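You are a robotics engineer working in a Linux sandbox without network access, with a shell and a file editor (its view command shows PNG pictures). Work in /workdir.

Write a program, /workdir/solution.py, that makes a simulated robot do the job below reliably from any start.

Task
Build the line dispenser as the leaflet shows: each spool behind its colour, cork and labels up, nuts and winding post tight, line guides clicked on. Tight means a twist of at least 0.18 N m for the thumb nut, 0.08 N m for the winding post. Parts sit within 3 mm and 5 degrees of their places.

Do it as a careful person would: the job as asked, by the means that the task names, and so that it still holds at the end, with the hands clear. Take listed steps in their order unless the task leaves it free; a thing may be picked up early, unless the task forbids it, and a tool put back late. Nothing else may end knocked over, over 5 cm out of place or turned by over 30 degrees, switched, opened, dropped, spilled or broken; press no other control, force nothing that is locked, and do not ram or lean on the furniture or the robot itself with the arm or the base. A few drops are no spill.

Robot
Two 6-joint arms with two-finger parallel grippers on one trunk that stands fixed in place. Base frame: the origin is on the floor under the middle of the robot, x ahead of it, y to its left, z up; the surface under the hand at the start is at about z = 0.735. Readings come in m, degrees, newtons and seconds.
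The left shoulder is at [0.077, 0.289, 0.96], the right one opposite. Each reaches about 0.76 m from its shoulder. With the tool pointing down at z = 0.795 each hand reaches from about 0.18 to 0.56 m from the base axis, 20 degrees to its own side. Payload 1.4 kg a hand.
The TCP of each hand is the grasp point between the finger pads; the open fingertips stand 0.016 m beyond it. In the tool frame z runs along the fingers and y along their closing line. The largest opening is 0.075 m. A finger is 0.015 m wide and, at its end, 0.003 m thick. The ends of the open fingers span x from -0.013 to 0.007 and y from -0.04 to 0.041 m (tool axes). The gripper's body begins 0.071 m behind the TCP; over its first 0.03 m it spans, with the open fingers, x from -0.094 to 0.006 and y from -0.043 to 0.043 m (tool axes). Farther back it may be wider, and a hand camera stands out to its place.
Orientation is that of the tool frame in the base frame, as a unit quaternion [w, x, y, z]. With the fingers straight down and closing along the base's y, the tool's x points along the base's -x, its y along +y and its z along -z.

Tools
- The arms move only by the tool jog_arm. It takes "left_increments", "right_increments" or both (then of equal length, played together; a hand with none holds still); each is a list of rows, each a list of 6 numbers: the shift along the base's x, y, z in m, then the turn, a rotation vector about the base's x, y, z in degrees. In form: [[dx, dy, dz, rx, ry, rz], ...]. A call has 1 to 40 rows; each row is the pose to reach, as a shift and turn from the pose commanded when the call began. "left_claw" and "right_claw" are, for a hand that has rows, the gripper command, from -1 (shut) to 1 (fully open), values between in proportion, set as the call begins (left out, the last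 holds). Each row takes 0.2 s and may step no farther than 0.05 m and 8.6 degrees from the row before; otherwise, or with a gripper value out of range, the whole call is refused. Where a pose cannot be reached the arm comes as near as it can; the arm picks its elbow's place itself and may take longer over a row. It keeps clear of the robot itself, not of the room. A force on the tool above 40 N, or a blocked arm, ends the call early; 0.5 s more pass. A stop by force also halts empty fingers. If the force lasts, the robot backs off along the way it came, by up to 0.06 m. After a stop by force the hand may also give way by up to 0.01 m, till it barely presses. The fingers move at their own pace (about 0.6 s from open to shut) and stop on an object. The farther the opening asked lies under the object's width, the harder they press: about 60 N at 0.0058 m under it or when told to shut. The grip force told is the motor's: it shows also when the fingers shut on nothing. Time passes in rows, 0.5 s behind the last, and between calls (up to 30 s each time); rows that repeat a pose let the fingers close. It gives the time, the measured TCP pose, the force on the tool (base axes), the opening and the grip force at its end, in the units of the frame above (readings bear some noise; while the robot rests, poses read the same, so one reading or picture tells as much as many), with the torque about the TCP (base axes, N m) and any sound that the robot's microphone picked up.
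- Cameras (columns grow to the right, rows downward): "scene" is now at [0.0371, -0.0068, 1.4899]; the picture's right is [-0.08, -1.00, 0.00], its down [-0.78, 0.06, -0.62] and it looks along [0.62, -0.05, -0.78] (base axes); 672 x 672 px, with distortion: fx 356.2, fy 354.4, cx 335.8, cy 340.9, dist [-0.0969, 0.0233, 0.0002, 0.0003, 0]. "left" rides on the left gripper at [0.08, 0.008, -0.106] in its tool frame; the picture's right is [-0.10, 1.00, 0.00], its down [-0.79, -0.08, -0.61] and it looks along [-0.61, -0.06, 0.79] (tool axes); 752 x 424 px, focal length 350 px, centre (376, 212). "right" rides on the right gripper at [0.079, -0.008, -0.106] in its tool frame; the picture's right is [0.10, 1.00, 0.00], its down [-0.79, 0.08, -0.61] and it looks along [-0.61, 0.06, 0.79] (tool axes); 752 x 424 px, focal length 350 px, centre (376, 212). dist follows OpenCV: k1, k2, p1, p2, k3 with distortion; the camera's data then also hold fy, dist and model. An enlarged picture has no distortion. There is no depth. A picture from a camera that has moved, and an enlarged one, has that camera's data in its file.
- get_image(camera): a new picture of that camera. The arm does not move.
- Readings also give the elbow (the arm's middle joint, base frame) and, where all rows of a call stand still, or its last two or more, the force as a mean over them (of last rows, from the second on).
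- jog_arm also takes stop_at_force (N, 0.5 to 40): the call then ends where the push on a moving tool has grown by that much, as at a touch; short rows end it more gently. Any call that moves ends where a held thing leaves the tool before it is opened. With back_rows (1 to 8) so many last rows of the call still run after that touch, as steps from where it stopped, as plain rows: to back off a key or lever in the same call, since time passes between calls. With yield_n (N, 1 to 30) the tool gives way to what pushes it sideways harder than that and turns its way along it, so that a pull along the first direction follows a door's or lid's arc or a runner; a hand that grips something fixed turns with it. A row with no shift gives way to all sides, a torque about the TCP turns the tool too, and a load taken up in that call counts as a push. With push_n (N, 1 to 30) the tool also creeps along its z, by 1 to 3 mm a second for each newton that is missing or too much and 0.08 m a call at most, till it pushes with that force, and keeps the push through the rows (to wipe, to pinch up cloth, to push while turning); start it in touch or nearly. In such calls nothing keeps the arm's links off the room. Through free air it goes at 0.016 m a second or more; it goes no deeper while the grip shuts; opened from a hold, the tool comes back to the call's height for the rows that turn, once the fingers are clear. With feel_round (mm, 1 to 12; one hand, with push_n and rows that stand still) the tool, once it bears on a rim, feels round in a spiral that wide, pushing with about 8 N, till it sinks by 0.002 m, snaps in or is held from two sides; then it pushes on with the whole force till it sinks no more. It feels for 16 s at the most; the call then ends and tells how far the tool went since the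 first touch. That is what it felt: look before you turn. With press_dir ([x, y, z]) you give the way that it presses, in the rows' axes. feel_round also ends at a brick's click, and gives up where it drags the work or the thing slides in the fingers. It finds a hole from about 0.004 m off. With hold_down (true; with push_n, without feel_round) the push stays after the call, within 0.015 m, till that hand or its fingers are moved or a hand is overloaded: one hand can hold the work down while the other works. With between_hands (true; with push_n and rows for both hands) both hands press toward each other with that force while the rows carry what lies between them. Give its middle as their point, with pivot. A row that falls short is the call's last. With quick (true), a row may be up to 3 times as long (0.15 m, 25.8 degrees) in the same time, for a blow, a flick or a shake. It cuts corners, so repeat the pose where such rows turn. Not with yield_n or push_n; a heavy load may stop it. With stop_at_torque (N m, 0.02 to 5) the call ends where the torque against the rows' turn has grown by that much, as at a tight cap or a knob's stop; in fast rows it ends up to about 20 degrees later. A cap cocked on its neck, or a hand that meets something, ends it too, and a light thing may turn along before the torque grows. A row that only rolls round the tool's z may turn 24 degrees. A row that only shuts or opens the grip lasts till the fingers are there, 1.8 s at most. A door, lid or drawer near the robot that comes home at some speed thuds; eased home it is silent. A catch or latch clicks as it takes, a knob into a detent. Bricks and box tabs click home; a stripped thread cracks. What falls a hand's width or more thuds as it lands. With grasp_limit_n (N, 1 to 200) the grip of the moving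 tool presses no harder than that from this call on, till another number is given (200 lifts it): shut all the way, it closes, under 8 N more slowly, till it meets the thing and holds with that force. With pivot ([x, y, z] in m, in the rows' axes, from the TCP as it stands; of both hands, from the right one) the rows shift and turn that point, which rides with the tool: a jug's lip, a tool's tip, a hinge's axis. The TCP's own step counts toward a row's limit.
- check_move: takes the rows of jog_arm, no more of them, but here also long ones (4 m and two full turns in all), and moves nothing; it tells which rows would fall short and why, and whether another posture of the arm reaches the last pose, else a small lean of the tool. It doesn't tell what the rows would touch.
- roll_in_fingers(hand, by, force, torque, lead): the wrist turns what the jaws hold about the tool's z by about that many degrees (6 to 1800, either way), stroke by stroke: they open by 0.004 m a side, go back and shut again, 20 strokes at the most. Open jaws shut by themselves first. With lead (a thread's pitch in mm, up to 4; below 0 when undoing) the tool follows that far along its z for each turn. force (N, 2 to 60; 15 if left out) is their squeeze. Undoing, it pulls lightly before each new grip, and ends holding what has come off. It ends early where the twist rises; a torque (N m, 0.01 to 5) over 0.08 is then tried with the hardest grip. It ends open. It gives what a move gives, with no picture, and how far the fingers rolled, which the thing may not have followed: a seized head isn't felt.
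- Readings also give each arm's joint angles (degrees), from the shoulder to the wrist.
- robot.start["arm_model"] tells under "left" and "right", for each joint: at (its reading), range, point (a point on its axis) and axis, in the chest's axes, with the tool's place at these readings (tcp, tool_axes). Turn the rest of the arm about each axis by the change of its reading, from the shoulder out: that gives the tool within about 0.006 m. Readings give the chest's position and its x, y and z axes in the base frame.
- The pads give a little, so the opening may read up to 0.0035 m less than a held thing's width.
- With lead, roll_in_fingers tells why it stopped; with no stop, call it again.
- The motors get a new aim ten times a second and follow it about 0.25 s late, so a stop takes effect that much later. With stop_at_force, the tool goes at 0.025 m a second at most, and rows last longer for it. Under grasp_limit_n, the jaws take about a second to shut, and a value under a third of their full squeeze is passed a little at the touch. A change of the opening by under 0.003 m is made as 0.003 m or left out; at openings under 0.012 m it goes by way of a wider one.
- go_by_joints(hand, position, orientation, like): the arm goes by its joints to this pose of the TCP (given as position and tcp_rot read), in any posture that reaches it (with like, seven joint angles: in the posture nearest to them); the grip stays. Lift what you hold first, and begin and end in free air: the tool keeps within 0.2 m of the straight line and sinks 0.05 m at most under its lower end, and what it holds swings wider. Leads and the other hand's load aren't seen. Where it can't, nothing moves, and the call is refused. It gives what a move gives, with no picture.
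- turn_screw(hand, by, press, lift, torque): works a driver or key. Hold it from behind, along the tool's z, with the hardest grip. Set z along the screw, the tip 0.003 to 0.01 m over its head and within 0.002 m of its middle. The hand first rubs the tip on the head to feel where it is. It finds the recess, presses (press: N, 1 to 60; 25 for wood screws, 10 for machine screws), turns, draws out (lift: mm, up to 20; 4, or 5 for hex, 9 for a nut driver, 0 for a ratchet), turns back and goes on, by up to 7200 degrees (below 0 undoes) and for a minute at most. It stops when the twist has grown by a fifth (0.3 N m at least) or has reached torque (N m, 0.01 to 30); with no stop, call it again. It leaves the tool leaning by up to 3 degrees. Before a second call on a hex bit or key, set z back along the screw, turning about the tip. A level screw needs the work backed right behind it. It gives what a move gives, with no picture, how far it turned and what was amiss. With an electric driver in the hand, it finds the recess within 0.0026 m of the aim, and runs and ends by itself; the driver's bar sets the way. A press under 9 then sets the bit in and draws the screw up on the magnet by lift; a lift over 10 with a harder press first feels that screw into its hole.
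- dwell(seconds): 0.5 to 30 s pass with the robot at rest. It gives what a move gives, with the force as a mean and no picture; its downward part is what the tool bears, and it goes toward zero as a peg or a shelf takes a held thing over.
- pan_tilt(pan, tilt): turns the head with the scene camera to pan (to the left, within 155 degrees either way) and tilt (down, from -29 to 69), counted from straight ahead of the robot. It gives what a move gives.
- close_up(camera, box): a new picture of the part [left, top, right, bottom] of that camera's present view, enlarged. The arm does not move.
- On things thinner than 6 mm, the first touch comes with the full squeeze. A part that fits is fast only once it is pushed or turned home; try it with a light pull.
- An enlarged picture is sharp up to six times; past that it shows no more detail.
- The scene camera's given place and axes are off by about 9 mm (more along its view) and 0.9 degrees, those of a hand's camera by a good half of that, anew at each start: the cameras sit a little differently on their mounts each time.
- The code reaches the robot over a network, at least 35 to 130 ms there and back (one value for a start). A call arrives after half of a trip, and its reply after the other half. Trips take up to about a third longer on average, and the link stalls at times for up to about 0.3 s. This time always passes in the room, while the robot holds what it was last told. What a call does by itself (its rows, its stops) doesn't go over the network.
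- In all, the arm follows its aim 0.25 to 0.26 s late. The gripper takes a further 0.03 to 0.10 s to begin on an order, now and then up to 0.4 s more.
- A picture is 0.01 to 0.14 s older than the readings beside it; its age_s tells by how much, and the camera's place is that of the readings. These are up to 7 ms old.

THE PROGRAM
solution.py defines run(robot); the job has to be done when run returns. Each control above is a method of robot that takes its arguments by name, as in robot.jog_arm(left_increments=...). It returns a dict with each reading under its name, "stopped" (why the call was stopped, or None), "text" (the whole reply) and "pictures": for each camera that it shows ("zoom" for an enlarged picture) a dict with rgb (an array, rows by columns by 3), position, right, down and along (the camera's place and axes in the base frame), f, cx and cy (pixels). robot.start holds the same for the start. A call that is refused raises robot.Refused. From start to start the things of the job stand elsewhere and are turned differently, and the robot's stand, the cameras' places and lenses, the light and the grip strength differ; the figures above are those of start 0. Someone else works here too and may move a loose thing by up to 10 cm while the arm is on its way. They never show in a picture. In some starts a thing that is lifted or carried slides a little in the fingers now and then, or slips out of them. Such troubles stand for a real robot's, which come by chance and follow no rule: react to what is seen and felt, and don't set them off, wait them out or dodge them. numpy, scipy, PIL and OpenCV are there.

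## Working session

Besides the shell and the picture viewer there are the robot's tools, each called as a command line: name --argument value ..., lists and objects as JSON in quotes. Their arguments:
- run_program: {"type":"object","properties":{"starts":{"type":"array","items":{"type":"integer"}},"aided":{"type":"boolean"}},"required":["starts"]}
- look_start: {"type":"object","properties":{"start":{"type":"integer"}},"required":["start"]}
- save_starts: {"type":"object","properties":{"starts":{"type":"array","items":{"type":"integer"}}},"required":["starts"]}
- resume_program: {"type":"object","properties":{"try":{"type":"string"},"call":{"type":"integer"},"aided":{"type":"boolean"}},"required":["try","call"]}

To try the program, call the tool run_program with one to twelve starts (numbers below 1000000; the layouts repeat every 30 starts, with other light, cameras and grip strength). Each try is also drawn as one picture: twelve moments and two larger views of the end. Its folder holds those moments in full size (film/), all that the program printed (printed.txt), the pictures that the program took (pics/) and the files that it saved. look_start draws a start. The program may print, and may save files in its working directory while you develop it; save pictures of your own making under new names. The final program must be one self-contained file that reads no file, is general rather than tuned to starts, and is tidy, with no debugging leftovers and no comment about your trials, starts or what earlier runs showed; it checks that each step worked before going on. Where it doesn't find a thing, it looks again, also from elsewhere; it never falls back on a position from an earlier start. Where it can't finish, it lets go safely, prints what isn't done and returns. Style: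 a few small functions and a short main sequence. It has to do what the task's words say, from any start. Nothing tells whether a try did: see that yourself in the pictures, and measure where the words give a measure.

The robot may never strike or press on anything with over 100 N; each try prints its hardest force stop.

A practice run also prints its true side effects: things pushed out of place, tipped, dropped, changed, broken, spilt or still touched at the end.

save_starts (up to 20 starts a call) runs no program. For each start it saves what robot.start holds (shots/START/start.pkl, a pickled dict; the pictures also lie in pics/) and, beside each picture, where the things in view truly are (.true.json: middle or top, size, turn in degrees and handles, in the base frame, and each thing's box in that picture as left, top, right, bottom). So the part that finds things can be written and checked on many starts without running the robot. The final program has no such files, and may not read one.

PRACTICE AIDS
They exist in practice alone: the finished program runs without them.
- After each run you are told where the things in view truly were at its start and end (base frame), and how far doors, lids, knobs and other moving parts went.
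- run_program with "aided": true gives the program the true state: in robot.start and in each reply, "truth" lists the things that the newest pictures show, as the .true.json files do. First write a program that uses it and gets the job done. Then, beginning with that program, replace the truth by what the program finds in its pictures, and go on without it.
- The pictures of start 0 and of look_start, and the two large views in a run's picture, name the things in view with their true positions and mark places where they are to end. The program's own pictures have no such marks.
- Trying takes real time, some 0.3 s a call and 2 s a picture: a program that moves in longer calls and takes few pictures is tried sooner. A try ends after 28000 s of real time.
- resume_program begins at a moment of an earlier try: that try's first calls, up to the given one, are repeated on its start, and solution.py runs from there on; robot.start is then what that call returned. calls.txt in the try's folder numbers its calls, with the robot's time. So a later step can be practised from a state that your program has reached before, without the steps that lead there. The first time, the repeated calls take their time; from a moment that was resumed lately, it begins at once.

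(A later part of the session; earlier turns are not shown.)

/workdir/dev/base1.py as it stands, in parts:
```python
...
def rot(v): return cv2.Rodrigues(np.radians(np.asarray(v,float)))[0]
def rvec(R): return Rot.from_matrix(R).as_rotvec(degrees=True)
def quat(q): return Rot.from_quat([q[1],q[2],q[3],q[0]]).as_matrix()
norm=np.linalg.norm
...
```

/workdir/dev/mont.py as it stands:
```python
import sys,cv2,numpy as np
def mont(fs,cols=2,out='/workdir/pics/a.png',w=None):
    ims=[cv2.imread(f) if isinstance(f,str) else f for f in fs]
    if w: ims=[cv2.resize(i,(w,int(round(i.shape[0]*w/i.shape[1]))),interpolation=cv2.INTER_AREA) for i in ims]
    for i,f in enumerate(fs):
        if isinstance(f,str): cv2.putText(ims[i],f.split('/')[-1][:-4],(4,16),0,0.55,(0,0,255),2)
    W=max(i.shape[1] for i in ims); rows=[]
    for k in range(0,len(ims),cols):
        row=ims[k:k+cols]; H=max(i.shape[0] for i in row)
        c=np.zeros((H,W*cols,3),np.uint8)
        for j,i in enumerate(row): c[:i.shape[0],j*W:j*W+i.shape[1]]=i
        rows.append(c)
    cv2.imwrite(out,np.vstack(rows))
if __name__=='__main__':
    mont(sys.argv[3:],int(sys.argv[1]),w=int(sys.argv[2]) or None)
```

run_program --starts '[9]'

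```text
start 9: the program ran to its end; ended at 157 s after 168 calls; force stops 0; side effects: none; picture: runs/006_start9/film.png
truly, at the start (base frame, m): dispenser base middle [0.497, 0.045, 0.769], turned -88.0 degrees; brake disc middle [0.627, -0.074, 0.74], turned -98.0 degrees; suture spool middle [0.54, 0.329, 0.749], turned -106.0 degrees; brake disc middle [0.547, 0.414, 0.74], turned 177.0 degrees; suture spool middle [0.583, 0.241, 0.749], turned -64.0 degrees; brake disc middle [0.665, 0.056, 0.74], turned -173.0 degrees; suture spool middle [0.41, 0.252, 0.749], turned -52.0 degrees; thumb nut middle [0.496, -0.213, 0.747], turned 3.0 degrees; line guide middle [0.406, -0.217, 0.755], turned -79.0 degrees; thumb nut middle [0.499, -0.283, 0.747], turned 3.0 degrees; line guide middle [0.408, -0.269, 0.755], turned -99.0 degrees; thumb nut middle [0.502, -0.353, 0.747], turned 3.0 degrees; line guide middle [0.411, -0.321, 0.755], turned -82.0 degrees; winding post middle [0.418, -0.372, 0.77], turned 3.0 degrees; fittings tray middle [0.449, -0.29, 0.74], turned -87.0 degrees
truly, at the end (base frame, m): dispenser base middle [0.497, 0.045, 0.769], turned -88.0 degrees; brake disc middle [0.627, -0.074, 0.74], turned -98.0 degrees; suture spool middle [0.54, 0.329, 0.749], turned -106.0 degrees; brake disc middle [0.547, 0.414, 0.74], turned 177.0 degrees; suture spool middle [0.583, 0.241, 0.749], turned -64.0 degrees; brake disc middle [0.665, 0.056, 0.74], turned -173.0 degrees; suture spool middle [0.41, 0.252, 0.749], turned -52.0 degrees; thumb nut middle [0.496, -0.213, 0.747], turned 3.0 degrees; line guide middle [0.406, -0.217, 0.755], turned -79.0 degrees; thumb nut middle [0.499, -0.283, 0.747], turned 3.0 degrees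; line guide middle [0.408, -0.269, 0.755], turned -99.0 degrees; fittings tray middle [0.449, -0.29, 0.74], turned -87.0 degrees
0 1 [0.23 0.29 0.17 0.28 0.32 0.37 0.33 0.39 0.39 0.44 0.54 0.48 0.43 0.3  0.38 0.3  0.31 0.24] [ 2.08  0.09  1.02 -0.91 -0.16 -0.38]
0 -1 [ 0.14  0.05  0.   -0.02 -0.04 -0.12 -0.23 -0.31 -0.39 -0.39 -0.3  -0.31 -0.32 -0.36 -0.36 -0.37 -0.34 -0.4 ] [-1.17  0.01  0.17 -0.18  0.01  0.01]
1 1 [0.98 1.13 1.3  1.4  1.36 1.5  1.54 1.56 1.37 1.57 1.65 1.57 1.32 1.46 1.3  1.55 1.34 1.49] [-0.23  2.8   0.2  -0.11 -0.11 -0.03]
1 -1 [ 1.23  1.08  0.9   0.65  0.49  0.26  0.14 -0.05 -0.31 -0.46 -0.7  -0.79 -0.95 -1.23 -1.36 -1.57 -1.41 -1.58] [-0.01 -0.53 -0.21  0.29  0.07  0.04]
2 1 [-0.02  0.26  0.37  0.58  0.73  0.98  0.71  0.38  0.56  0.21  0.6   0.65  0.78  0.53  0.92  0.57  0.78  0.96] [-0.09 -0.35  2.55  0.    0.   -0.05]
2 -1 [ 0.77  0.55  0.33  0.14  0.04 -0.18 -0.32 -0.6  -0.77 -0.92 -0.89 -0.92 -0.86 -0.77 -0.87 -0.56 -0.74 -0.9 ] [-0.01 -0.17 -1.73 -0.08 -0.03 -0.05]
3 1 [0.17 0.33 0.47 0.64 0.76 0.8  0.79 0.88 0.59 0.69 0.8  0.56 0.78 0.96 1.15 0.7  0.65 0.72] [-0.02 -0.12 -0.44  2.88 -0.02  0.03]
3 -1 [ 0.52  0.18 -0.02 -0.24 -0.31 -0.03 -0.14 -0.35 -0.27 -0.34 -0.54 -0.38 -0.63 -0.35 -0.55 -0.55 -0.62 -0.37] [-0.03 -0.11 -0.06 -2.51 -0.04  0.03]
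hold
[-0.   -0.77 -0.45 -0.27 -0.26 -0.12] [ 349.2 -103.2  842.8]
[ 0.   -0.78 -0.41 -0.3  -0.26 -0.11] [ 349.3 -103.2  842.9]
[ 0.   -0.8  -0.35 -0.34 -0.26 -0.11] [ 349.4 -103.1  843. ]
[ 0.02 -0.8  -0.27 -0.42 -0.26 -0.1 ] [ 349.6 -103.1  843.3]
[ 0.02 -0.71 -0.38 -0.29 -0.28 -0.09] [ 349.7 -103.1  843.4]
[ 0.02 -0.74 -0.28 -0.36 -0.28 -0.09] [ 349.9 -103.   843.6]
[ 0.06 -0.63 -0.39 -0.22 -0.19 -0.05] [ 350.  -102.9  843.7]
1 [ 0.33  1.1  -0.9   0.81  0.67  0.69] [-0.32 -1.88  0.82 -0.52 -0.81 -0.45] [ 0.37  1.01 -0.46  0.57  0.65  0.63] [-0.44 -1.86  1.05 -0.79 -0.92 -0.47]
3 [ 0.26  1.26 -1.07  0.82  0.67  0.46] [-0.47 -1.55  0.84 -0.49 -0.63 -0.6 ] [ 0.22  1.15 -0.93  0.57  0.72  0.48] [-0.34 -1.75  1.32 -1.04 -0.82 -0.57]
6 [ 0.35  1.34 -1.04  0.74  0.78  0.61] [-0.42 -1.54  0.49 -0.25 -0.5  -0.54] [ 0.35  1.22 -1.17  0.75  0.82  0.71] [-0.32 -1.53  0.78 -0.72 -0.82 -0.55]
12 [ 0.36  0.96 -0.57  0.28  0.73  0.47] [-0.31 -1.34  0.36 -0.35 -0.73 -0.44] [ 0.25  1.24 -1.13  0.86  0.45  0.45] [-0.2  -1.33  0.32 -0.17 -0.53 -0.42]
```

```bash
cd /workdir/dev; cat > load.py <<'E'
import pickle,glob,cv2,os,numpy as np
def load(run):
    run=run if os.path.isdir(run) else glob.glob(f'/workdir/runs/{int(run):03d}_*')[0]
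    log=pickle.load(open(run+'/log.pkl','rb'))
    fs=[f for f in sorted(glob.glob(run+'/pics/*.png'),key=lambda f:int(os.path.basename(f).split('_')[0])) if not os.path.basename(f).startswith('000_') and os.path.exists(f[:-4]+'.json')]
    out=[];k=0;last=log[0][2]
    for i,(n,kw,r,tag) in enumerate(log):
        if 'left_position' in r: last=r
        if i and r.get('pictures'):
            for c,p in r['pictures'].items():
                if k>=len(fs): break
                assert fs[k].endswith(c+'.png'),(fs[k],c)
                out.append(dict(i=i,file=fs[k],pic=p,cam=kw.get('camera'),tag=tag,state=last,truth=r.get('truth'),kind=c)); k+=1
    return log,out
def pic(e):
    p=dict(e['pic']); p['rgb']=cv2.imread(e['file'])[:,:,::-1].copy(); return p
E
python3 -c "
from load import *
from mont import mont
log,P=load(5)
print(len(P),[ (e['tag']) for e in P][-20:])
print(P[0]['truth'] if not isinstance(P[0]['truth'],dict) else P[0]['truth'].keys())
mont([e['file'] for e in P if e['tag'] in('brake disc','suture spool','thumb nut','line guide','winding post')],3,w=560)
" | cut -c1-900
```

```text
51 ['plate2', 'plate', 'plate', 'plate', 'plate', 'plate2', 'plate2', 'plate2', 'plate', 'plate', 'plate', 'plate', 'plate', 'thumb nut', 'thumb nut', 'thumb nut', 'line guide', 'line guide', 'line guide', 'winding post']
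[{'name': 'dispenser base', 'centre': [0.497, 0.045, 0.769], 'size': [0.28, 0.13, 0.068], 'yaw': -88.0, 'tilt': 0, 'foot_top_z': [0.735, 0.803]}, {'name': 'brake disc', 'centre': [0.627, -0.074, 0.74], 'size': [0.037, 0.037, 0.01], 'yaw': -98.0, 'tilt': 0, 'foot_top_z': [0.735, 0.745]}, {'name': 'suture spool', 'centre': [0.54, 0.329, 0.749], 'size': [0.052, 0.052, 0.028], 'yaw': -106.0, 'tilt': 0, 'foot_top_z': [0.735, 0.763]}, {'name': 'brake disc', 'centre': [0.547, 0.414, 0.74], 'size': [0.037, 0.037, 0.01], 'yaw': 177.0, 'tilt': 0, 'foot_top_z': [0.735, 0.745]}, {'name': 'suture spool', 'centre': [0.583, 0.241, 0.749], 'size': [0.052, 0.052, 0.028], 'yaw': -64.0, 'tilt': 0, 'foot_top_z': [0.735, 0.763]}, {'name': 'brake disc', 'centre': [0.665, 0.056, 0.74], 'size': [0.037, 0.037, 0.01], 'yaw': -173.0, 'tilt': 0, 'foot_top_z': [0.735, 0.745]}, {'name': 'suture spool', 'centre': [0.4
```

View /workdir/pics/a.png

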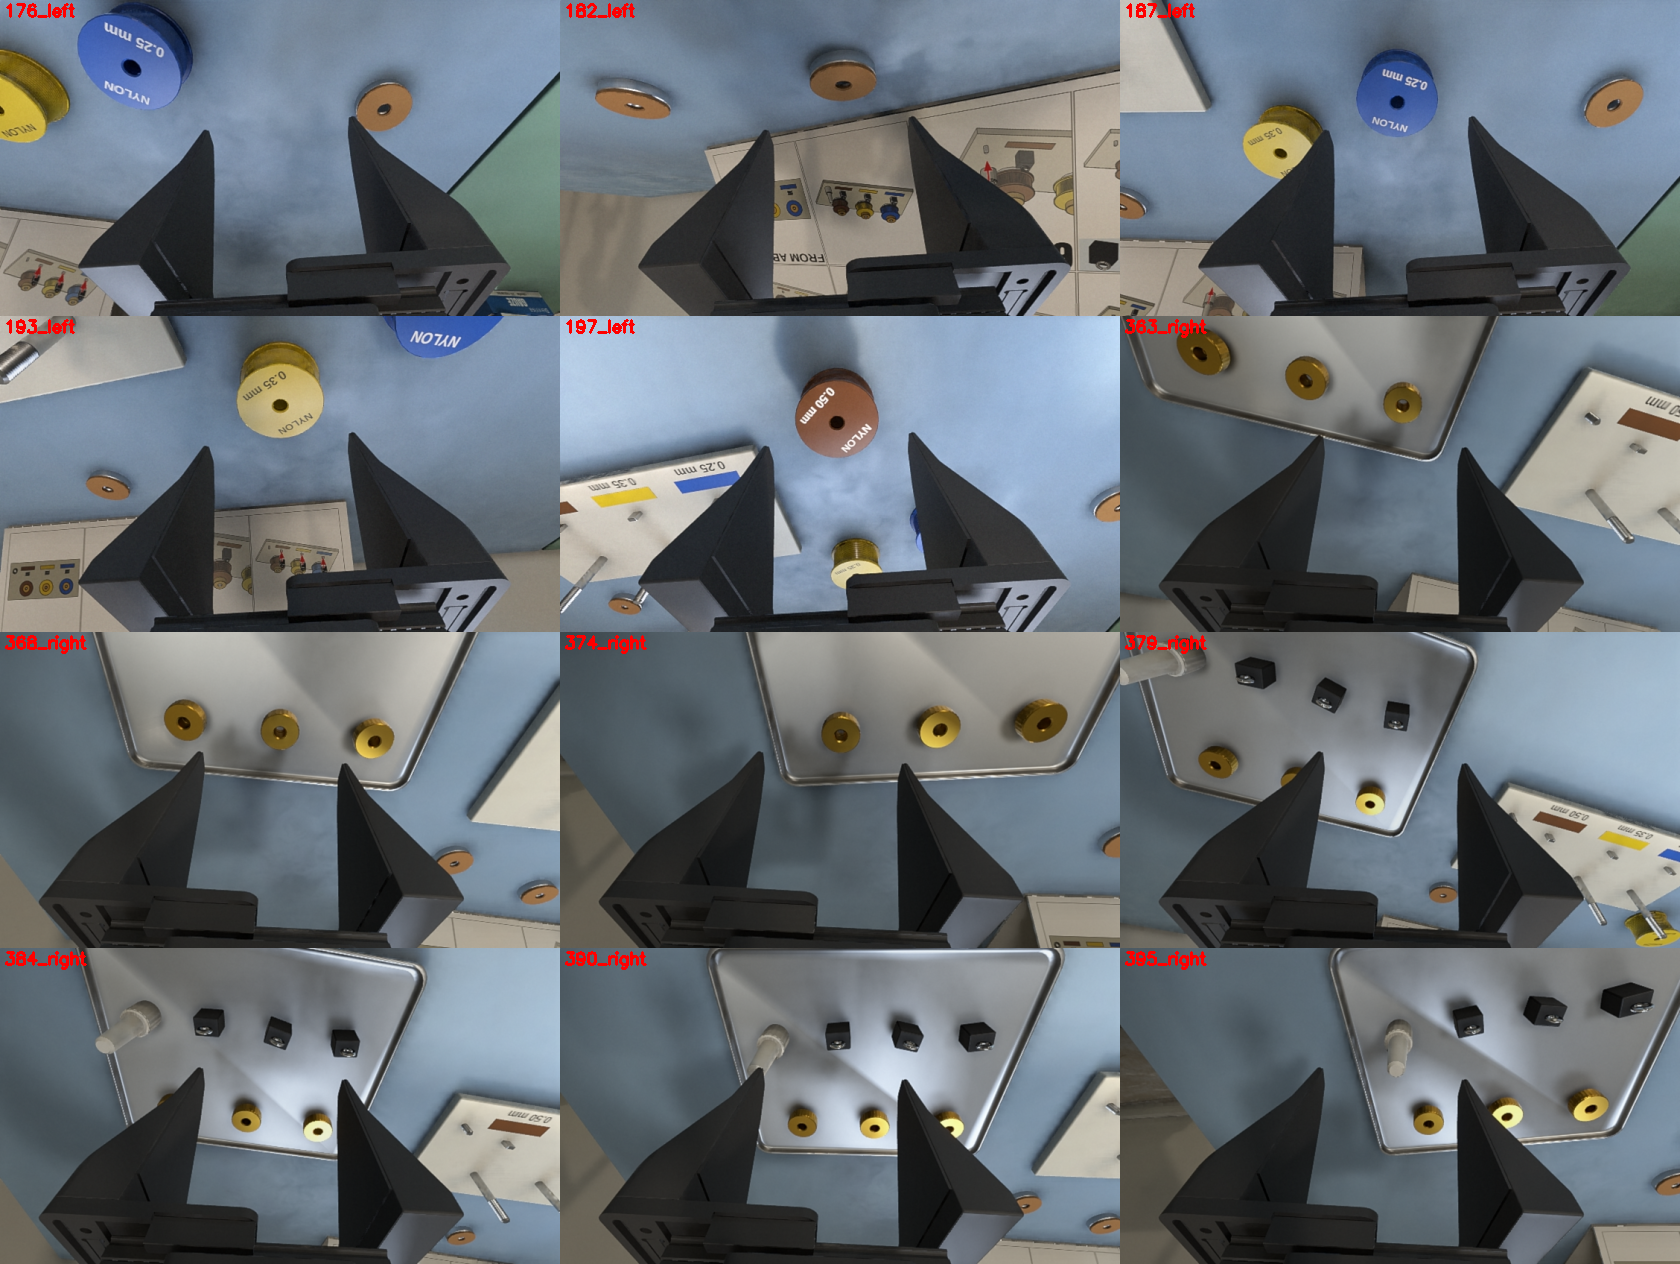

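```bash
cd /workdir/dev; cat > c1.py <<'E'
import pickle,json,cv2,numpy as np
np.set_printoptions(precision=2,suppress=True,linewidth=200)
def opp(rgb):
    L=np.log(rgb.astype(np.float32)+10)
    return np.stack([L.mean(-1),L[...,0]-L[...,1],L[...,1]-L[...,2]],-1)
def proj(p,P):
    R=np.array([p['right'],p['down'],p['along']]); X=(np.atleast_2d(P)-p['position'])@R.T
    K=np.array([[p['f'],0,p['cx']-.5],[0,p['fy'],p['cy']-.5],[0,0,1]])
    return cv2.projectPoints(X,np.zeros(3),np.zeros(3),K,np.array(p['dist'],float))[0].reshape(-1,2)
S={}
crops=[]
for s in range(30):
    d=pickle.load(open(f'../shots/{s}/start.pkl','rb')); p=d['pictures']['scene']; O=opp(p['rgb'])
    T=json.load(open(f'../shots/{s}/pics/000_scene.true.json'))['things']
    g=np.array([[x,y,.735] for x in np.arange(.28,.7,.01) for y in np.arange(-.4,.4,.01)])
    uv=proj(p,g).round().astype(int); v=O[uv[:,1],uv[:,0]]; v=v[v[:,1]<np.percentile(v[:,1],55)]
    tab=np.median(v,0); S.setdefault('table',[]).append(tab)
    off=[]
    for t in T:
        if 'box' not in t: continue
        b=t['box']
        if t['name'] in('thumb nut','line guide'): off.append(np.array([b[0]+b[2],b[1]+b[3]])/2-proj(p,t['centre'])[0])
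    off=np.median(off,0)
    def samp(P):
        uv=(proj(p,P)+off).round().astype(int); return np.median(O[uv[:,1],uv[:,0]],0)-tab
    for t in T:
        if 'box' not in t: continue
        b=t['box']; n=t['name']; c=np.array(t['centre'])
        if n in('dispenser base','fittings tray'):
            a=np.radians(t['yaw']); ex=np.array([np.cos(a),np.sin(a),0]); ey=np.array([-np.sin(a),np.cos(a),0])
            z=0.747 if n[0]=='d' else 0.739
            o=np.r_[c[:2],z]
            S.setdefault(n,[]).append(samp([o+ex*x+ey*y for x in np.arange(-.1,.1,.02) for y in np.arange(-.01,.05,.01)]))
        else:
            w,h=b[2]-b[0],b[3]-b[1]
            v=O[int(b[1]+h*.2):int(b[3]-h*.3)+1,int(b[0]+w*.25):int(b[2]-w*.25)+1].reshape(-1,3); v=np.median(v,0)-tab
            if n=='suture spool': n+=' blue' if v[2]<0 else ' yellow' if v[2]>.9 else ' brown'
            S.setdefault(n,[]).append(v)
for k,v in S.items():
    v=np.array(v); print(f'{k:22s}',len(v),*[np.percentile(v[:,i],[0,10,50,90,100]) for i in range(3)])
E
python3 c1.py
```

```text
table                  30 [4.89 5.04 5.17 5.33 5.43] [-0.19 -0.16 -0.12 -0.08 -0.06] [-0.19 -0.17 -0.13 -0.11 -0.06]
dispenser base         30 [-0.04  0.05  0.22  0.36  0.57] [0.11 0.12 0.15 0.16 0.17] [0.1  0.12 0.17 0.19 0.19]
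brake disc             82 [-0.55 -0.38 -0.23 -0.12  0.17] [0.35 0.37 0.39 0.41 0.43] [0.38 0.43 0.46 0.49 0.51]
suture spool yellow    14 [-0.34 -0.33 -0.25  0.01  0.02] [0.19 0.23 0.28 0.29 0.29] [0.92 0.93 1.25 1.34 1.43]
suture spool brown     39 [-1.06 -0.69 -0.34 -0.02  0.18] [0.09 0.18 0.38 0.51 0.53] [0.06 0.18 0.32 0.72 0.86]
thumb nut              83 [-0.83 -0.73 -0.58 -0.46 -0.38] [0.34 0.35 0.37 0.39 0.41] [0.84 0.89 0.95 1.   1.05]
line guide             89 [-1.57 -1.35 -1.2  -1.03 -0.96] [0.1  0.11 0.13 0.15 0.16] [0.05 0.08 0.09 0.12 0.16]
winding post           30 [-0.63 -0.19 -0.05  0.06  0.11] [0.12 0.13 0.14 0.15 0.16] [0.12 0.13 0.14 0.16 0.19]
fittings tray          29 [-0.3  -0.14 -0.07  0.06  0.12] [0.1  0.12 0.14 0.15 0.15] [0.08 0.1  0.12 0.14 0.16]
suture spool blue      23 [-1.12 -0.71 -0.18 -0.05 -0.02] [-0.35 -0.31 -0.19 -0.08  0.1 ] [-0.48 -0.44 -0.35 -0.19 -0.05]
```

```bash
cd /workdir/dev; cat > vis1.py <<'E'
def unit(v):
    v=np.asarray(v,float); return v/norm(v,axis=-1,keepdims=True)
def opponent(rgb):
    L=np.log(rgb+10)
    return np.stack([L.mean(-1),L[...,0]-L[...,1],L[...,1]-L[...,2]],-1)
def pose(R,p):
    T=np.eye(4); T[:3,:3]=R; T[:3,3]=p; return T
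inv=np.linalg.inv
def apply(T,P): return np.asarray(P)@T[:3,:3].T+T[:3,3]
class View:
    def __init__(s,pic):
        s.rgb=pic['rgb'].astype(np.float32)
        s.T=pose(Rot.from_matrix(np.array([pic['right'],pic['down'],pic['along']]).T).as_matrix(),pic['position'])
        s.f=pic['f']; s.c=np.array([pic['cx'],pic['cy']])-0.5
        s.h,s.w=s.rgb.shape[:2]
        o=opponent(cv2.GaussianBlur(s.rgb,(0,0),1.0))
        t=o[::4,::4].reshape(-1,3)
        t=t[(t[:,0]>4.2)&(abs(t[:,1]+.16)<.13)&(abs(t[:,2]+.16)<.13)]
        s.table=np.median(t,0) if len(t)>50 else np.array([5.1,-.12,-.13])
        s.o=o-s.table.astype(np.float32)
    def px(s,X):
        return X[...,:2]/np.maximum(X[...,2:],1e-3)*s.f+s.c
    def sample(s,img,uv):
        uv=uv.astype(np.float32)
        return cv2.remap(img,uv[...,0],uv[...,1],cv2.INTER_LINEAR,borderMode=cv2.BORDER_CONSTANT,borderValue=(np.nan,)*3)
def classes(o):
    l,a,b=np.moveaxis(o,-1,0)
    with np.errstate(invalid='ignore'):
        return dict(table=(a+b<.13)&(a+b>-.25)&(l>-.9),pale=(a+b>.17)&(a<.26)&(b<.35)&(l>-.6),blue=a+b<-.3,yellow=(b>.62)&(a>.1),red=(a>.29)&(b<.62))
SLOT=np.array([-.092,-.012,.068]); LAB=(.028,-.0490,-.0360); PT=.012
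def rect_edges(x0,x1,y0,y1,z,step,gap):
    P,N=[],[]
    for a,b,n in (((x0,y0),(x1,y0),(0,-1)),((x1,y0),(x1,y1),(1,0)),((x1,y1),(x0,y1),(0,1)),((x0,y1),(x0,y0),(-1,0))):
        a,b=np.array(a),np.array(b); L=norm(b-a)
        for t in np.linspace(gap/L,1-gap/L,max(3,int(L/step))):
            P.append([*(a+(b-a)*t),z]); N.append([*n,0])
    return np.array(P),np.array(N,float)
def plate_model(eye):
    P,N=rect_edges(-.14,.14,-.065,.065,0,.005,.005)
    P[:,2]=np.where(np.sum((eye-P)*N,1)>0,-PT,0)
    out=[(P,np.cross([0,0,1],N),N,(.2,.15,.17),(.45,.07,.09))]
    for x,d,sd in zip(SLOT,((-.55,-.4,-.5),(-.35,.12,.95),(-.85,.33,.22)),((.3,.15,.18),(.25,.08,.3),(.3,.13,.14))):
        P,N=rect_edges(x-LAB[0],x+LAB[0],LAB[1],LAB[2],0,.003,.002)
        out.append((P,np.cross([0,0,1],N),N,d,sd))
    return out
def find_edges(v,T,group,reach,gap=2,win=3):
    P,Tn,N,want,spread=group
    X=apply(T,P); uv=v.px(X)
    t=unit(v.px(X+1e-4*Tn@T[:3,:3].T)-uv); n=np.c_[t[:,1],-t[:,0]]
    n*=np.sign(np.sum(n*(v.px(X+1e-4*N@T[:3,:3].T)-uv),1,keepdims=True)+1e-12)
    pad=gap+win; s=np.arange(-reach-pad,reach+pad+1)
    at=uv[:,None]+n[:,None]*s[None,:,None]
    prof=sum(v.sample(v.rgb,at+k*t[:,None]) for k in(-1,0,1))/3
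    M=2*reach+1
    side=lambda k0:sum(prof[:,k0+k:k0+k+M] for k in range(win))/win
    a,b=side(0+1),side(pad+gap)
    d=opponent(a)-opponent(b)
    miss=np.sum(((d-want)/spread)**2,-1)
    e=a-b; e2=np.sum(e*e,-1)+1e-6
    g=[np.sum((prof[:,pad+k-1:pad+k-1+M]-prof[:,pad+k+1:pad+k+1+M])*e,-1)/np.sqrt(e2) for k in(-1,0,1)]
    with np.errstate(invalid='ignore'):
        good=(miss<7)&(g[1]>=g[0])&(g[1]>=g[2])&(g[1]>.25*np.sqrt(e2))&(X[:,2:]>.02)
    score=np.where(good,np.sqrt(np.abs(g[1]))*np.exp(-miss/8-.5*(s[pad:-pad]/(reach+1))**2),0)
    k=score.argmax(1); i=np.arange(len(k)); ok=score[i,k]>0
    g0,g1,g2=(x[i,k] for x in g)
    off=k-reach+.5*(g0-g2)/np.minimum(g0-2*g1+g2,-1e-6)
    return P[ok],(uv+n*off[:,None])[ok],n[ok],d[i,k][ok]
def nudge(T,x):
    return pose(T[:3,:3]@cv2.Rodrigues(x[3:])[0],T[:3,3]+T[:3,:3]@x[:3])
def fit(v,T,model,sigma,reaches,T0=None):
    T0=T.copy() if T0 is None else T0
    for reach in reaches:
        found=[find_edges(v,T,g,reach) for g in model(inv(T)[:3,3])]
        P,uv,n,_=(np.concatenate(x) for x in zip(*found))
        if len(P)<6: return T,dict(n=0,rms=9,found=found,cov=np.eye(6),r=np.zeros(len(P)))
        for c in np.geomspace(max(reach/2,.8),max(reach/8,.6),5):
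            X=apply(T,P); r=np.sum((v.px(X)-uv)*n,1)
            g=np.c_[n,-np.sum(n*X[:,:2],1)/X[:,2]]*v.f/X[:,2:]@T[:3,:3]
            J=np.c_[g,np.cross(P,g)]; w=1/(1+(r/c)**2)**2/c**2
            D=inv(T0)@T; x0=np.r_[D[:3,3],cv2.Rodrigues(D[:3,:3])[0].ravel()]
            H=J.T@(J*w[:,None])+np.diag(1/sigma**2)
            T=nudge(T,-np.linalg.solve(H,J.T@(w*r)+x0/sigma**2))
    inl=abs(r)<1.5
    return T,dict(n=int(inl.sum()),rms=float(np.sqrt(np.mean(r[inl]**2))) if inl.any() else 9,found=found,cov=inv(H),r=r)
def coarse_plate(v,T,span,turns,cell=.002):
    """T: plate in camera. search in plane"""
    gx=np.arange(-.16-span,.16+span,cell); gy=np.arange(-.085-span,.085+span,cell)
    x,y=np.meshgrid(np.arange(-.16,.16,cell),np.arange(-.085,.085,cell))
    ins=(abs(x)<.14)&(abs(y)<.065); lab=[(abs(x-c)<LAB[0])&(y>LAB[1])&(y<LAB[2]) for c in SLOT]
    tm=dict(table=np.where(ins,-1,.5),pale=np.where(ins,.3,-1)-1.*sum(lab),blue=4.*lab[0],yellow=4.*lab[1],red=4.*lab[2])
    best=(-1e9,T)
    G=np.stack([*np.meshgrid(gx,gy),np.zeros((len(gy),len(gx)))],-1)
    for a in turns:
        Ta=T@pose(rot([0,0,a]),[0,0,0])
        C=classes(v.sample(v.o,v.px(apply(Ta,G))))
        sc=sum(cv2.matchTemplate(C[k].astype(np.float32),tm[k].astype(np.float32),cv2.TM_CCORR) for k in tm)
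        _,m,_,(i,j)=cv2.minMaxLoc(sc)
        if m>best[0]: best=(m,Ta@pose(np.eye(3),[i*cell-span,j*cell-span,0]))
    return best[1],best[0]
def draw(v,T,model,info=None):
    im=v.rgb[:,:,::-1].astype(np.uint8).copy()
    for g in model(inv(T)[:3,3]):
        for u in v.px(apply(T,g[0])):
            if np.all(abs(u)<3000): cv2.circle(im,(int(u[0]*16),int(u[1]*16)),12,(0,0,255),-1,cv2.LINE_AA,4)
    if info:
        for u,r in zip(np.concatenate([f[1] for f in info['found']]),info['r']): cv2.circle(im,(int(u[0]*16),int(u[1]*16)),16,(0,255,0) if abs(r)<1.5 else (255,0,255),-1,cv2.LINE_AA,4)
    return im
E
cat > t1.py <<'E'
exec(open('base1.py').read()); exec(open('vis1.py').read())
from load import *; from mont import mont
import sys,time
res=[];ims=[]
for run in sys.argv[1:]:
  log,P=load(run)
  b=[t for t in P[0]['truth'] if t['name']=='dispenser base'][0]
  W=pose(rot([0,0,b['yaw']]),[*b['centre'][:2],.747])
  for e in P:
    if not e['tag'].startswith('plate'): continue
    t=time.time()
    v=View(pic(e)); T=inv(v.T)@W
    T,sc=coarse_plate(v,T,.05,range(-8,9,4))
    T,info=fit(v,T,plate_model,np.array([.02,.02,.02,.1,.1,.1]),(24,16,8,4,3))
    Ct=W@inv(T)
    st=e['state']; side=e['cam']; H=pose(quat(st[side+'_tcp_rot']),st[side+'_position'])
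    Ht=Ct@inv(v.T)@H
    q=np.delete(st[side+'_joint angles'],2); az=-q[0] if side=='left' else q[0]; A=rot([0,0,-az])
    print(run,e['i'],side[0],q.round(0),info['n'],f"{info['rms']:.2f}",'dp',(A@(Ht-H)[:3,3]*1e3).round(1),'dR',A@rvec(Ht[:3,:3]@H[:3,:3].T))
    res.append(dict(run=run,side=side,H=H,C=v.T,T=T,W=W,q=q,info=info,start=log[0][2],tag=e['tag'],state=st))
    ims.append(draw(v,T,plate_model,info))
pickle.dump(res,open('plate.pkl','wb'))
mont(ims[::max(1,len(ims)//6)][:6],2)
for k in range(4):
    d=np.concatenate([r['info']['found'][k][3] for r in res]); print(k,np.percentile(d,[5,50,95],axis=0).T.ravel())
E
python3 t1.py 5
```

```text
5 13 l [ 33.  22. 104.  36.  92. -72.] 237 0.41 dp [-1.9  3.7  0.5] dR [-1.58  3.39  2.97]
5 17 l [26. 50. 59. 71. 88.  3.] 243 0.58 dp [3.1 2.9 0.6] dR [0.51 2.13 3.16]
5 24 l [  8.  -0. 126.  35.  71.   6.] 222 0.27 dp [-1.6  6.5  4.2] dR [-0.58  3.49  3.27]
5 35 l [  8.  -1. 126.  36.  71.   6.] 218 0.25 dp [-1.   6.4  4.2] dR [-0.64  3.33  3.21]
5 46 l [  8.  -2. 126.  36.  71.   6.] 230 0.27 dp [-1.4  5.7  3.6] dR [-0.71  3.49  3.16]
5 57 l [  8.  -2. 126.  36.  71.   6.] 223 0.24 dp [-1.2  6.1  3.9] dR [-0.67  3.54  3.24]
5 64 l [26. 51. 48. 82. 90. 53.] 243 0.45 dp [ 2.9  8.7 -0.9] dR [0.05 2.72 3.44]
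5 67 l [ 28.  24. 106.  30.  98.  55.] 186 0.31 dp [ 0.2  7.8 -2.2] dR [-1.02  2.08  3.29]
5 74 l [ 23.  22. 109.  21.  81. -37.] 190 0.29 dp [-1.9  7.6  2.4] dR [-1.52  4.21  3.35]
5 81 l [ 37.   9. 126.  22.  92. -25.] 220 0.30 dp [-4.   4.1  0.6] dR [-0.94  2.06  3.33]
5 92 l [ 36.   9. 125.  22.  92. -25.] 219 0.27 dp [-4.1  4.1  0.3] dR [-0.9   2.14  3.39]
5 99 l [ 36.   8. 125.  22.  92. -25.] 224 0.33 dp [-4.   1.8 -0.7] dR [-1.03  2.25  3.05]
5 110 l [ 37.   9. 125.  22.  92. -25.] 217 0.29 dp [-4.5  3.5 -0.3] dR [-1.03  2.27  3.36]
5 117 l [ 32.  43.  62.  75.  90. -55.] 228 0.58 dp [-0.3  5.1  0.3] dR [-0.3   2.1   3.47]
5 124 l [ 35.  42.  70.  59.  91. -49.] 194 0.56 dp [-1.7  1.8 -1.3] dR [-0.42  1.82  3.07]
5 131 l [ 36.  42.  74.  64. 102.  68.] 206 0.32 dp [ 0.3  7.6 -0.1] dR [0.21 1.75 3.19]
5 138 l [36. 46. 57. 76. 90.  8.] 222 0.29 dp [ 2.   3.3 -0.3] dR [0.39 2.14 3.13]
5 145 l [ 36.  27. 100.  30.  92. -58.] 192 0.46 dp [-2.3  5.3 -2.1] dR [-1.44  2.54  3.2 ]
5 177 r [ 45.  20. 113.  14.  90.  -2.] 185 0.25 dp [-0.5  1.8 -0.3] dR [-1.86  0.98 -0.47]
5 184 r [ 48.  26.  95.  37. 100. -26.] 192 0.20 dp [-1.5  2.  -0.8] dR [-1.99  0.63  0.01]
5 191 r [ 39.  34.  93.  30.  92. -77.] 236 0.53 dp [-0.4 -5.9  0.8] dR [-0.43  2.61 -0.31]
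5 202 r [ 38.  34.  92.  30.  92. -77.] 235 0.53 dp [ 1.  -3.6  2.3] dR [-0.23  2.74  0.02]
5 213 r [ 39.  34.  92.  30.  92. -77.] 235 0.52 dp [ 0.7 -7.1  1.9] dR [-0.26  2.95 -0.37]
5 224 r [ 39.  34.  93.  30.  92. -77.] 237 0.52 dp [ 0.9 -6.2  2.5] dR [-0.27  2.83 -0.27]
5 231 r [ 39.   4. 129.  20.  87.  52.] 181 0.22 dp [ 2.2 -2.2  1.7] dR [-1.78  1.19 -0.2 ]
5 238 r [ 46.  56.  44.  81.  99. -44.] 212 0.40 dp [ 0.9 -0.5  4.5] dR [-1.33  1.76  0.65]
5 245 r [ 34.   7. 130.  11.  92. -29.] 202 0.37 dp [-8.2 -9.1  6.9] dR [-0.96  1.32 -0.51]
5 252 r [ 40.   6. 122.  17.  89.  17.] 188 0.24 dp [0.4 1.  1.7] dR [-1.85  1.11 -0.6 ]
5 261 r [ 41.   6. 121.  18.  88.  17.] 188 0.23 dp [ 0.3  1.3 -0.1] dR [-1.84  1.27 -0.58]
5 272 r [ 41.   6. 122.  18.  89.  17.] 193 0.25 dp [0.2 1.1 0.9] dR [-1.82  1.13 -0.51]
5 283 r [ 42.   6. 122.  18.  88.  17.] 184 0.19 dp [ 0.3 -0.6  0. ] dR [-1.86  1.23 -0.84]
5 290 r [ 36.  16. 101.  40.  90.  -7.] 220 0.40 dp [-1.4 -2.4  4.4] dR [-1.78  1.38 -0.53]
5 297 r [ 40.   3. 123.  30.  88.  40.] 176 0.21 dp [ 1.5 -1.3  1.4] dR [-2.02  1.1  -0.19]
5 304 r [ 44.  54.  42.  71.  90. -13.] 187 0.44 dp [-0.4 -0.2 -0.7] dR [-2.12  0.92 -0.05]
5 311 r [ 41.  17. 106.  30.  87.  59.] 184 0.23 dp [ 1.9 -3.  -0.7] dR [-1.83  1.51 -0.1 ]
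5 318 r [ 36.  12. 122.  18.  92.  64.] 190 0.34 dp [ 3.  -4.6  0.4] dR [-1.57  1.43 -0.47]
0 [-0.02  0.29  0.84  0.05  0.12  0.17  0.06  0.15  0.19]
1 [-0.72 -0.56 -0.34 -0.55 -0.4  -0.2  -0.68 -0.6  -0.38]
2 [-0.48 -0.33 -0.13  0.07  0.1   0.12  0.36  0.91  1.27]
3 [-1.03 -0.86 -0.51  0.13  0.32  0.36 -0.    0.24  0.36]
```

View /workdir/pics/a.png

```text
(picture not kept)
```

```bash
cd /workdir/dev; cat > ba1.py <<'E'
exec(open('base1.py').read()); exec(open('vis1.py').read())
import pickle
from scipy.optimize import least_squares
res=pickle.load(open('plate.pkl','rb'))
# params: label x0,x1 for 3 labels, y0,y1 ; plate: xl,xr(fixed scale), yfar, ynear(top), z of near edges
def geo(P,k,g):
    P=P.copy()
    if k==0:
        far=P[:,2]==0
        P[far&np.isclose(P[:,1],.065),1]+=g[8]
        P[~far,2]+=g[9]
    else:
        c=SLOT[k-1]
        l=np.isclose(P[:,0],c-LAB[0]); r=np.isclose(P[:,0],c+LAB[0]); y0=np.isclose(P[:,1],LAB[1]); y1=np.isclose(P[:,1],LAB[2])
        P[l,0]+=g[2*k-2]; P[r,0]+=g[2*k-1]; P[y0,1]+=g[6]; P[y1,1]+=g[7]
    return P
def f(x):
    g=x[:10]/1e3; out=[]
    for i,r in enumerate(res):
        T=nudge(r['T'],x[10+6*i:16+6*i]/1e3)
        for k,(P,uv,n,_) in enumerate(r['info']['found']):
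            X=apply(T,geo(P,k,g)); e=np.sum((X[:,:2]/X[:,2:]*349.8+[375.5,211.5]-uv)*n,1)
            out.append(e*(np.where(P[:,2]==0,1,.1) if k==0 else 1))
    return np.concatenate(out+[[g[8]*1e4]])
s=least_squares(f,np.zeros(10+6*len(res)),loss='cauchy',f_scale=.4,max_nfev=15)
print(s.x[:10],np.median(abs(s.fun)))
E
time python3 ba1.py
cat > t2.py <<'E'
exec(open('base1.py').read()); exec(open('vis1.py').read())
import pickle
from load import *; from mont import mont
res=pickle.load(open('plate.pkl','rb'))
log,P=load(5); P=[e for e in P if e['tag'].startswith('plate')]
ims=[]
for i in (0,1,6,13,14,15):
    v=View(pic(P[i])); T=res[i]['T']
    # vertical slices through spindle row, and peg row
    for y0,xs in ((.028,SLOT),):
        for x0 in xs:
            eye=inv(T)[:3,3]; d=np.array([x0,y0,0])-eye; d[2]=0; d=unit(d); side=np.array([d[1],-d[0],0])
            a,z=np.meshgrid(np.arange(-.01,.01,.0002),np.arange(.066,-.008,-.0002))
            G=np.array([x0,y0,0])+a[...,None]*side+z[...,None]*[0,0,1]
            im=np.nan_to_num(v.sample(v.rgb,v.px(apply(T,G))))[:,:,::-1].astype(np.uint8).copy()
            for k in(30,50,70): im[::6,k]=(0,0,255)
            for zz in(0,.056): im[int((.066-zz)/.0002),::3]=(0,255,0)
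            ims.append(im)
mont(ims,18)
E
python3 t2.py
```

```text
[-0.92 -0.59 -0.28  0.14  0.48  0.84 -0.93 -0.99 -0.39  2.27] 0.06899992744273592
real	1m3.686s
user	1m7.035s
sys	0m0.322s
```

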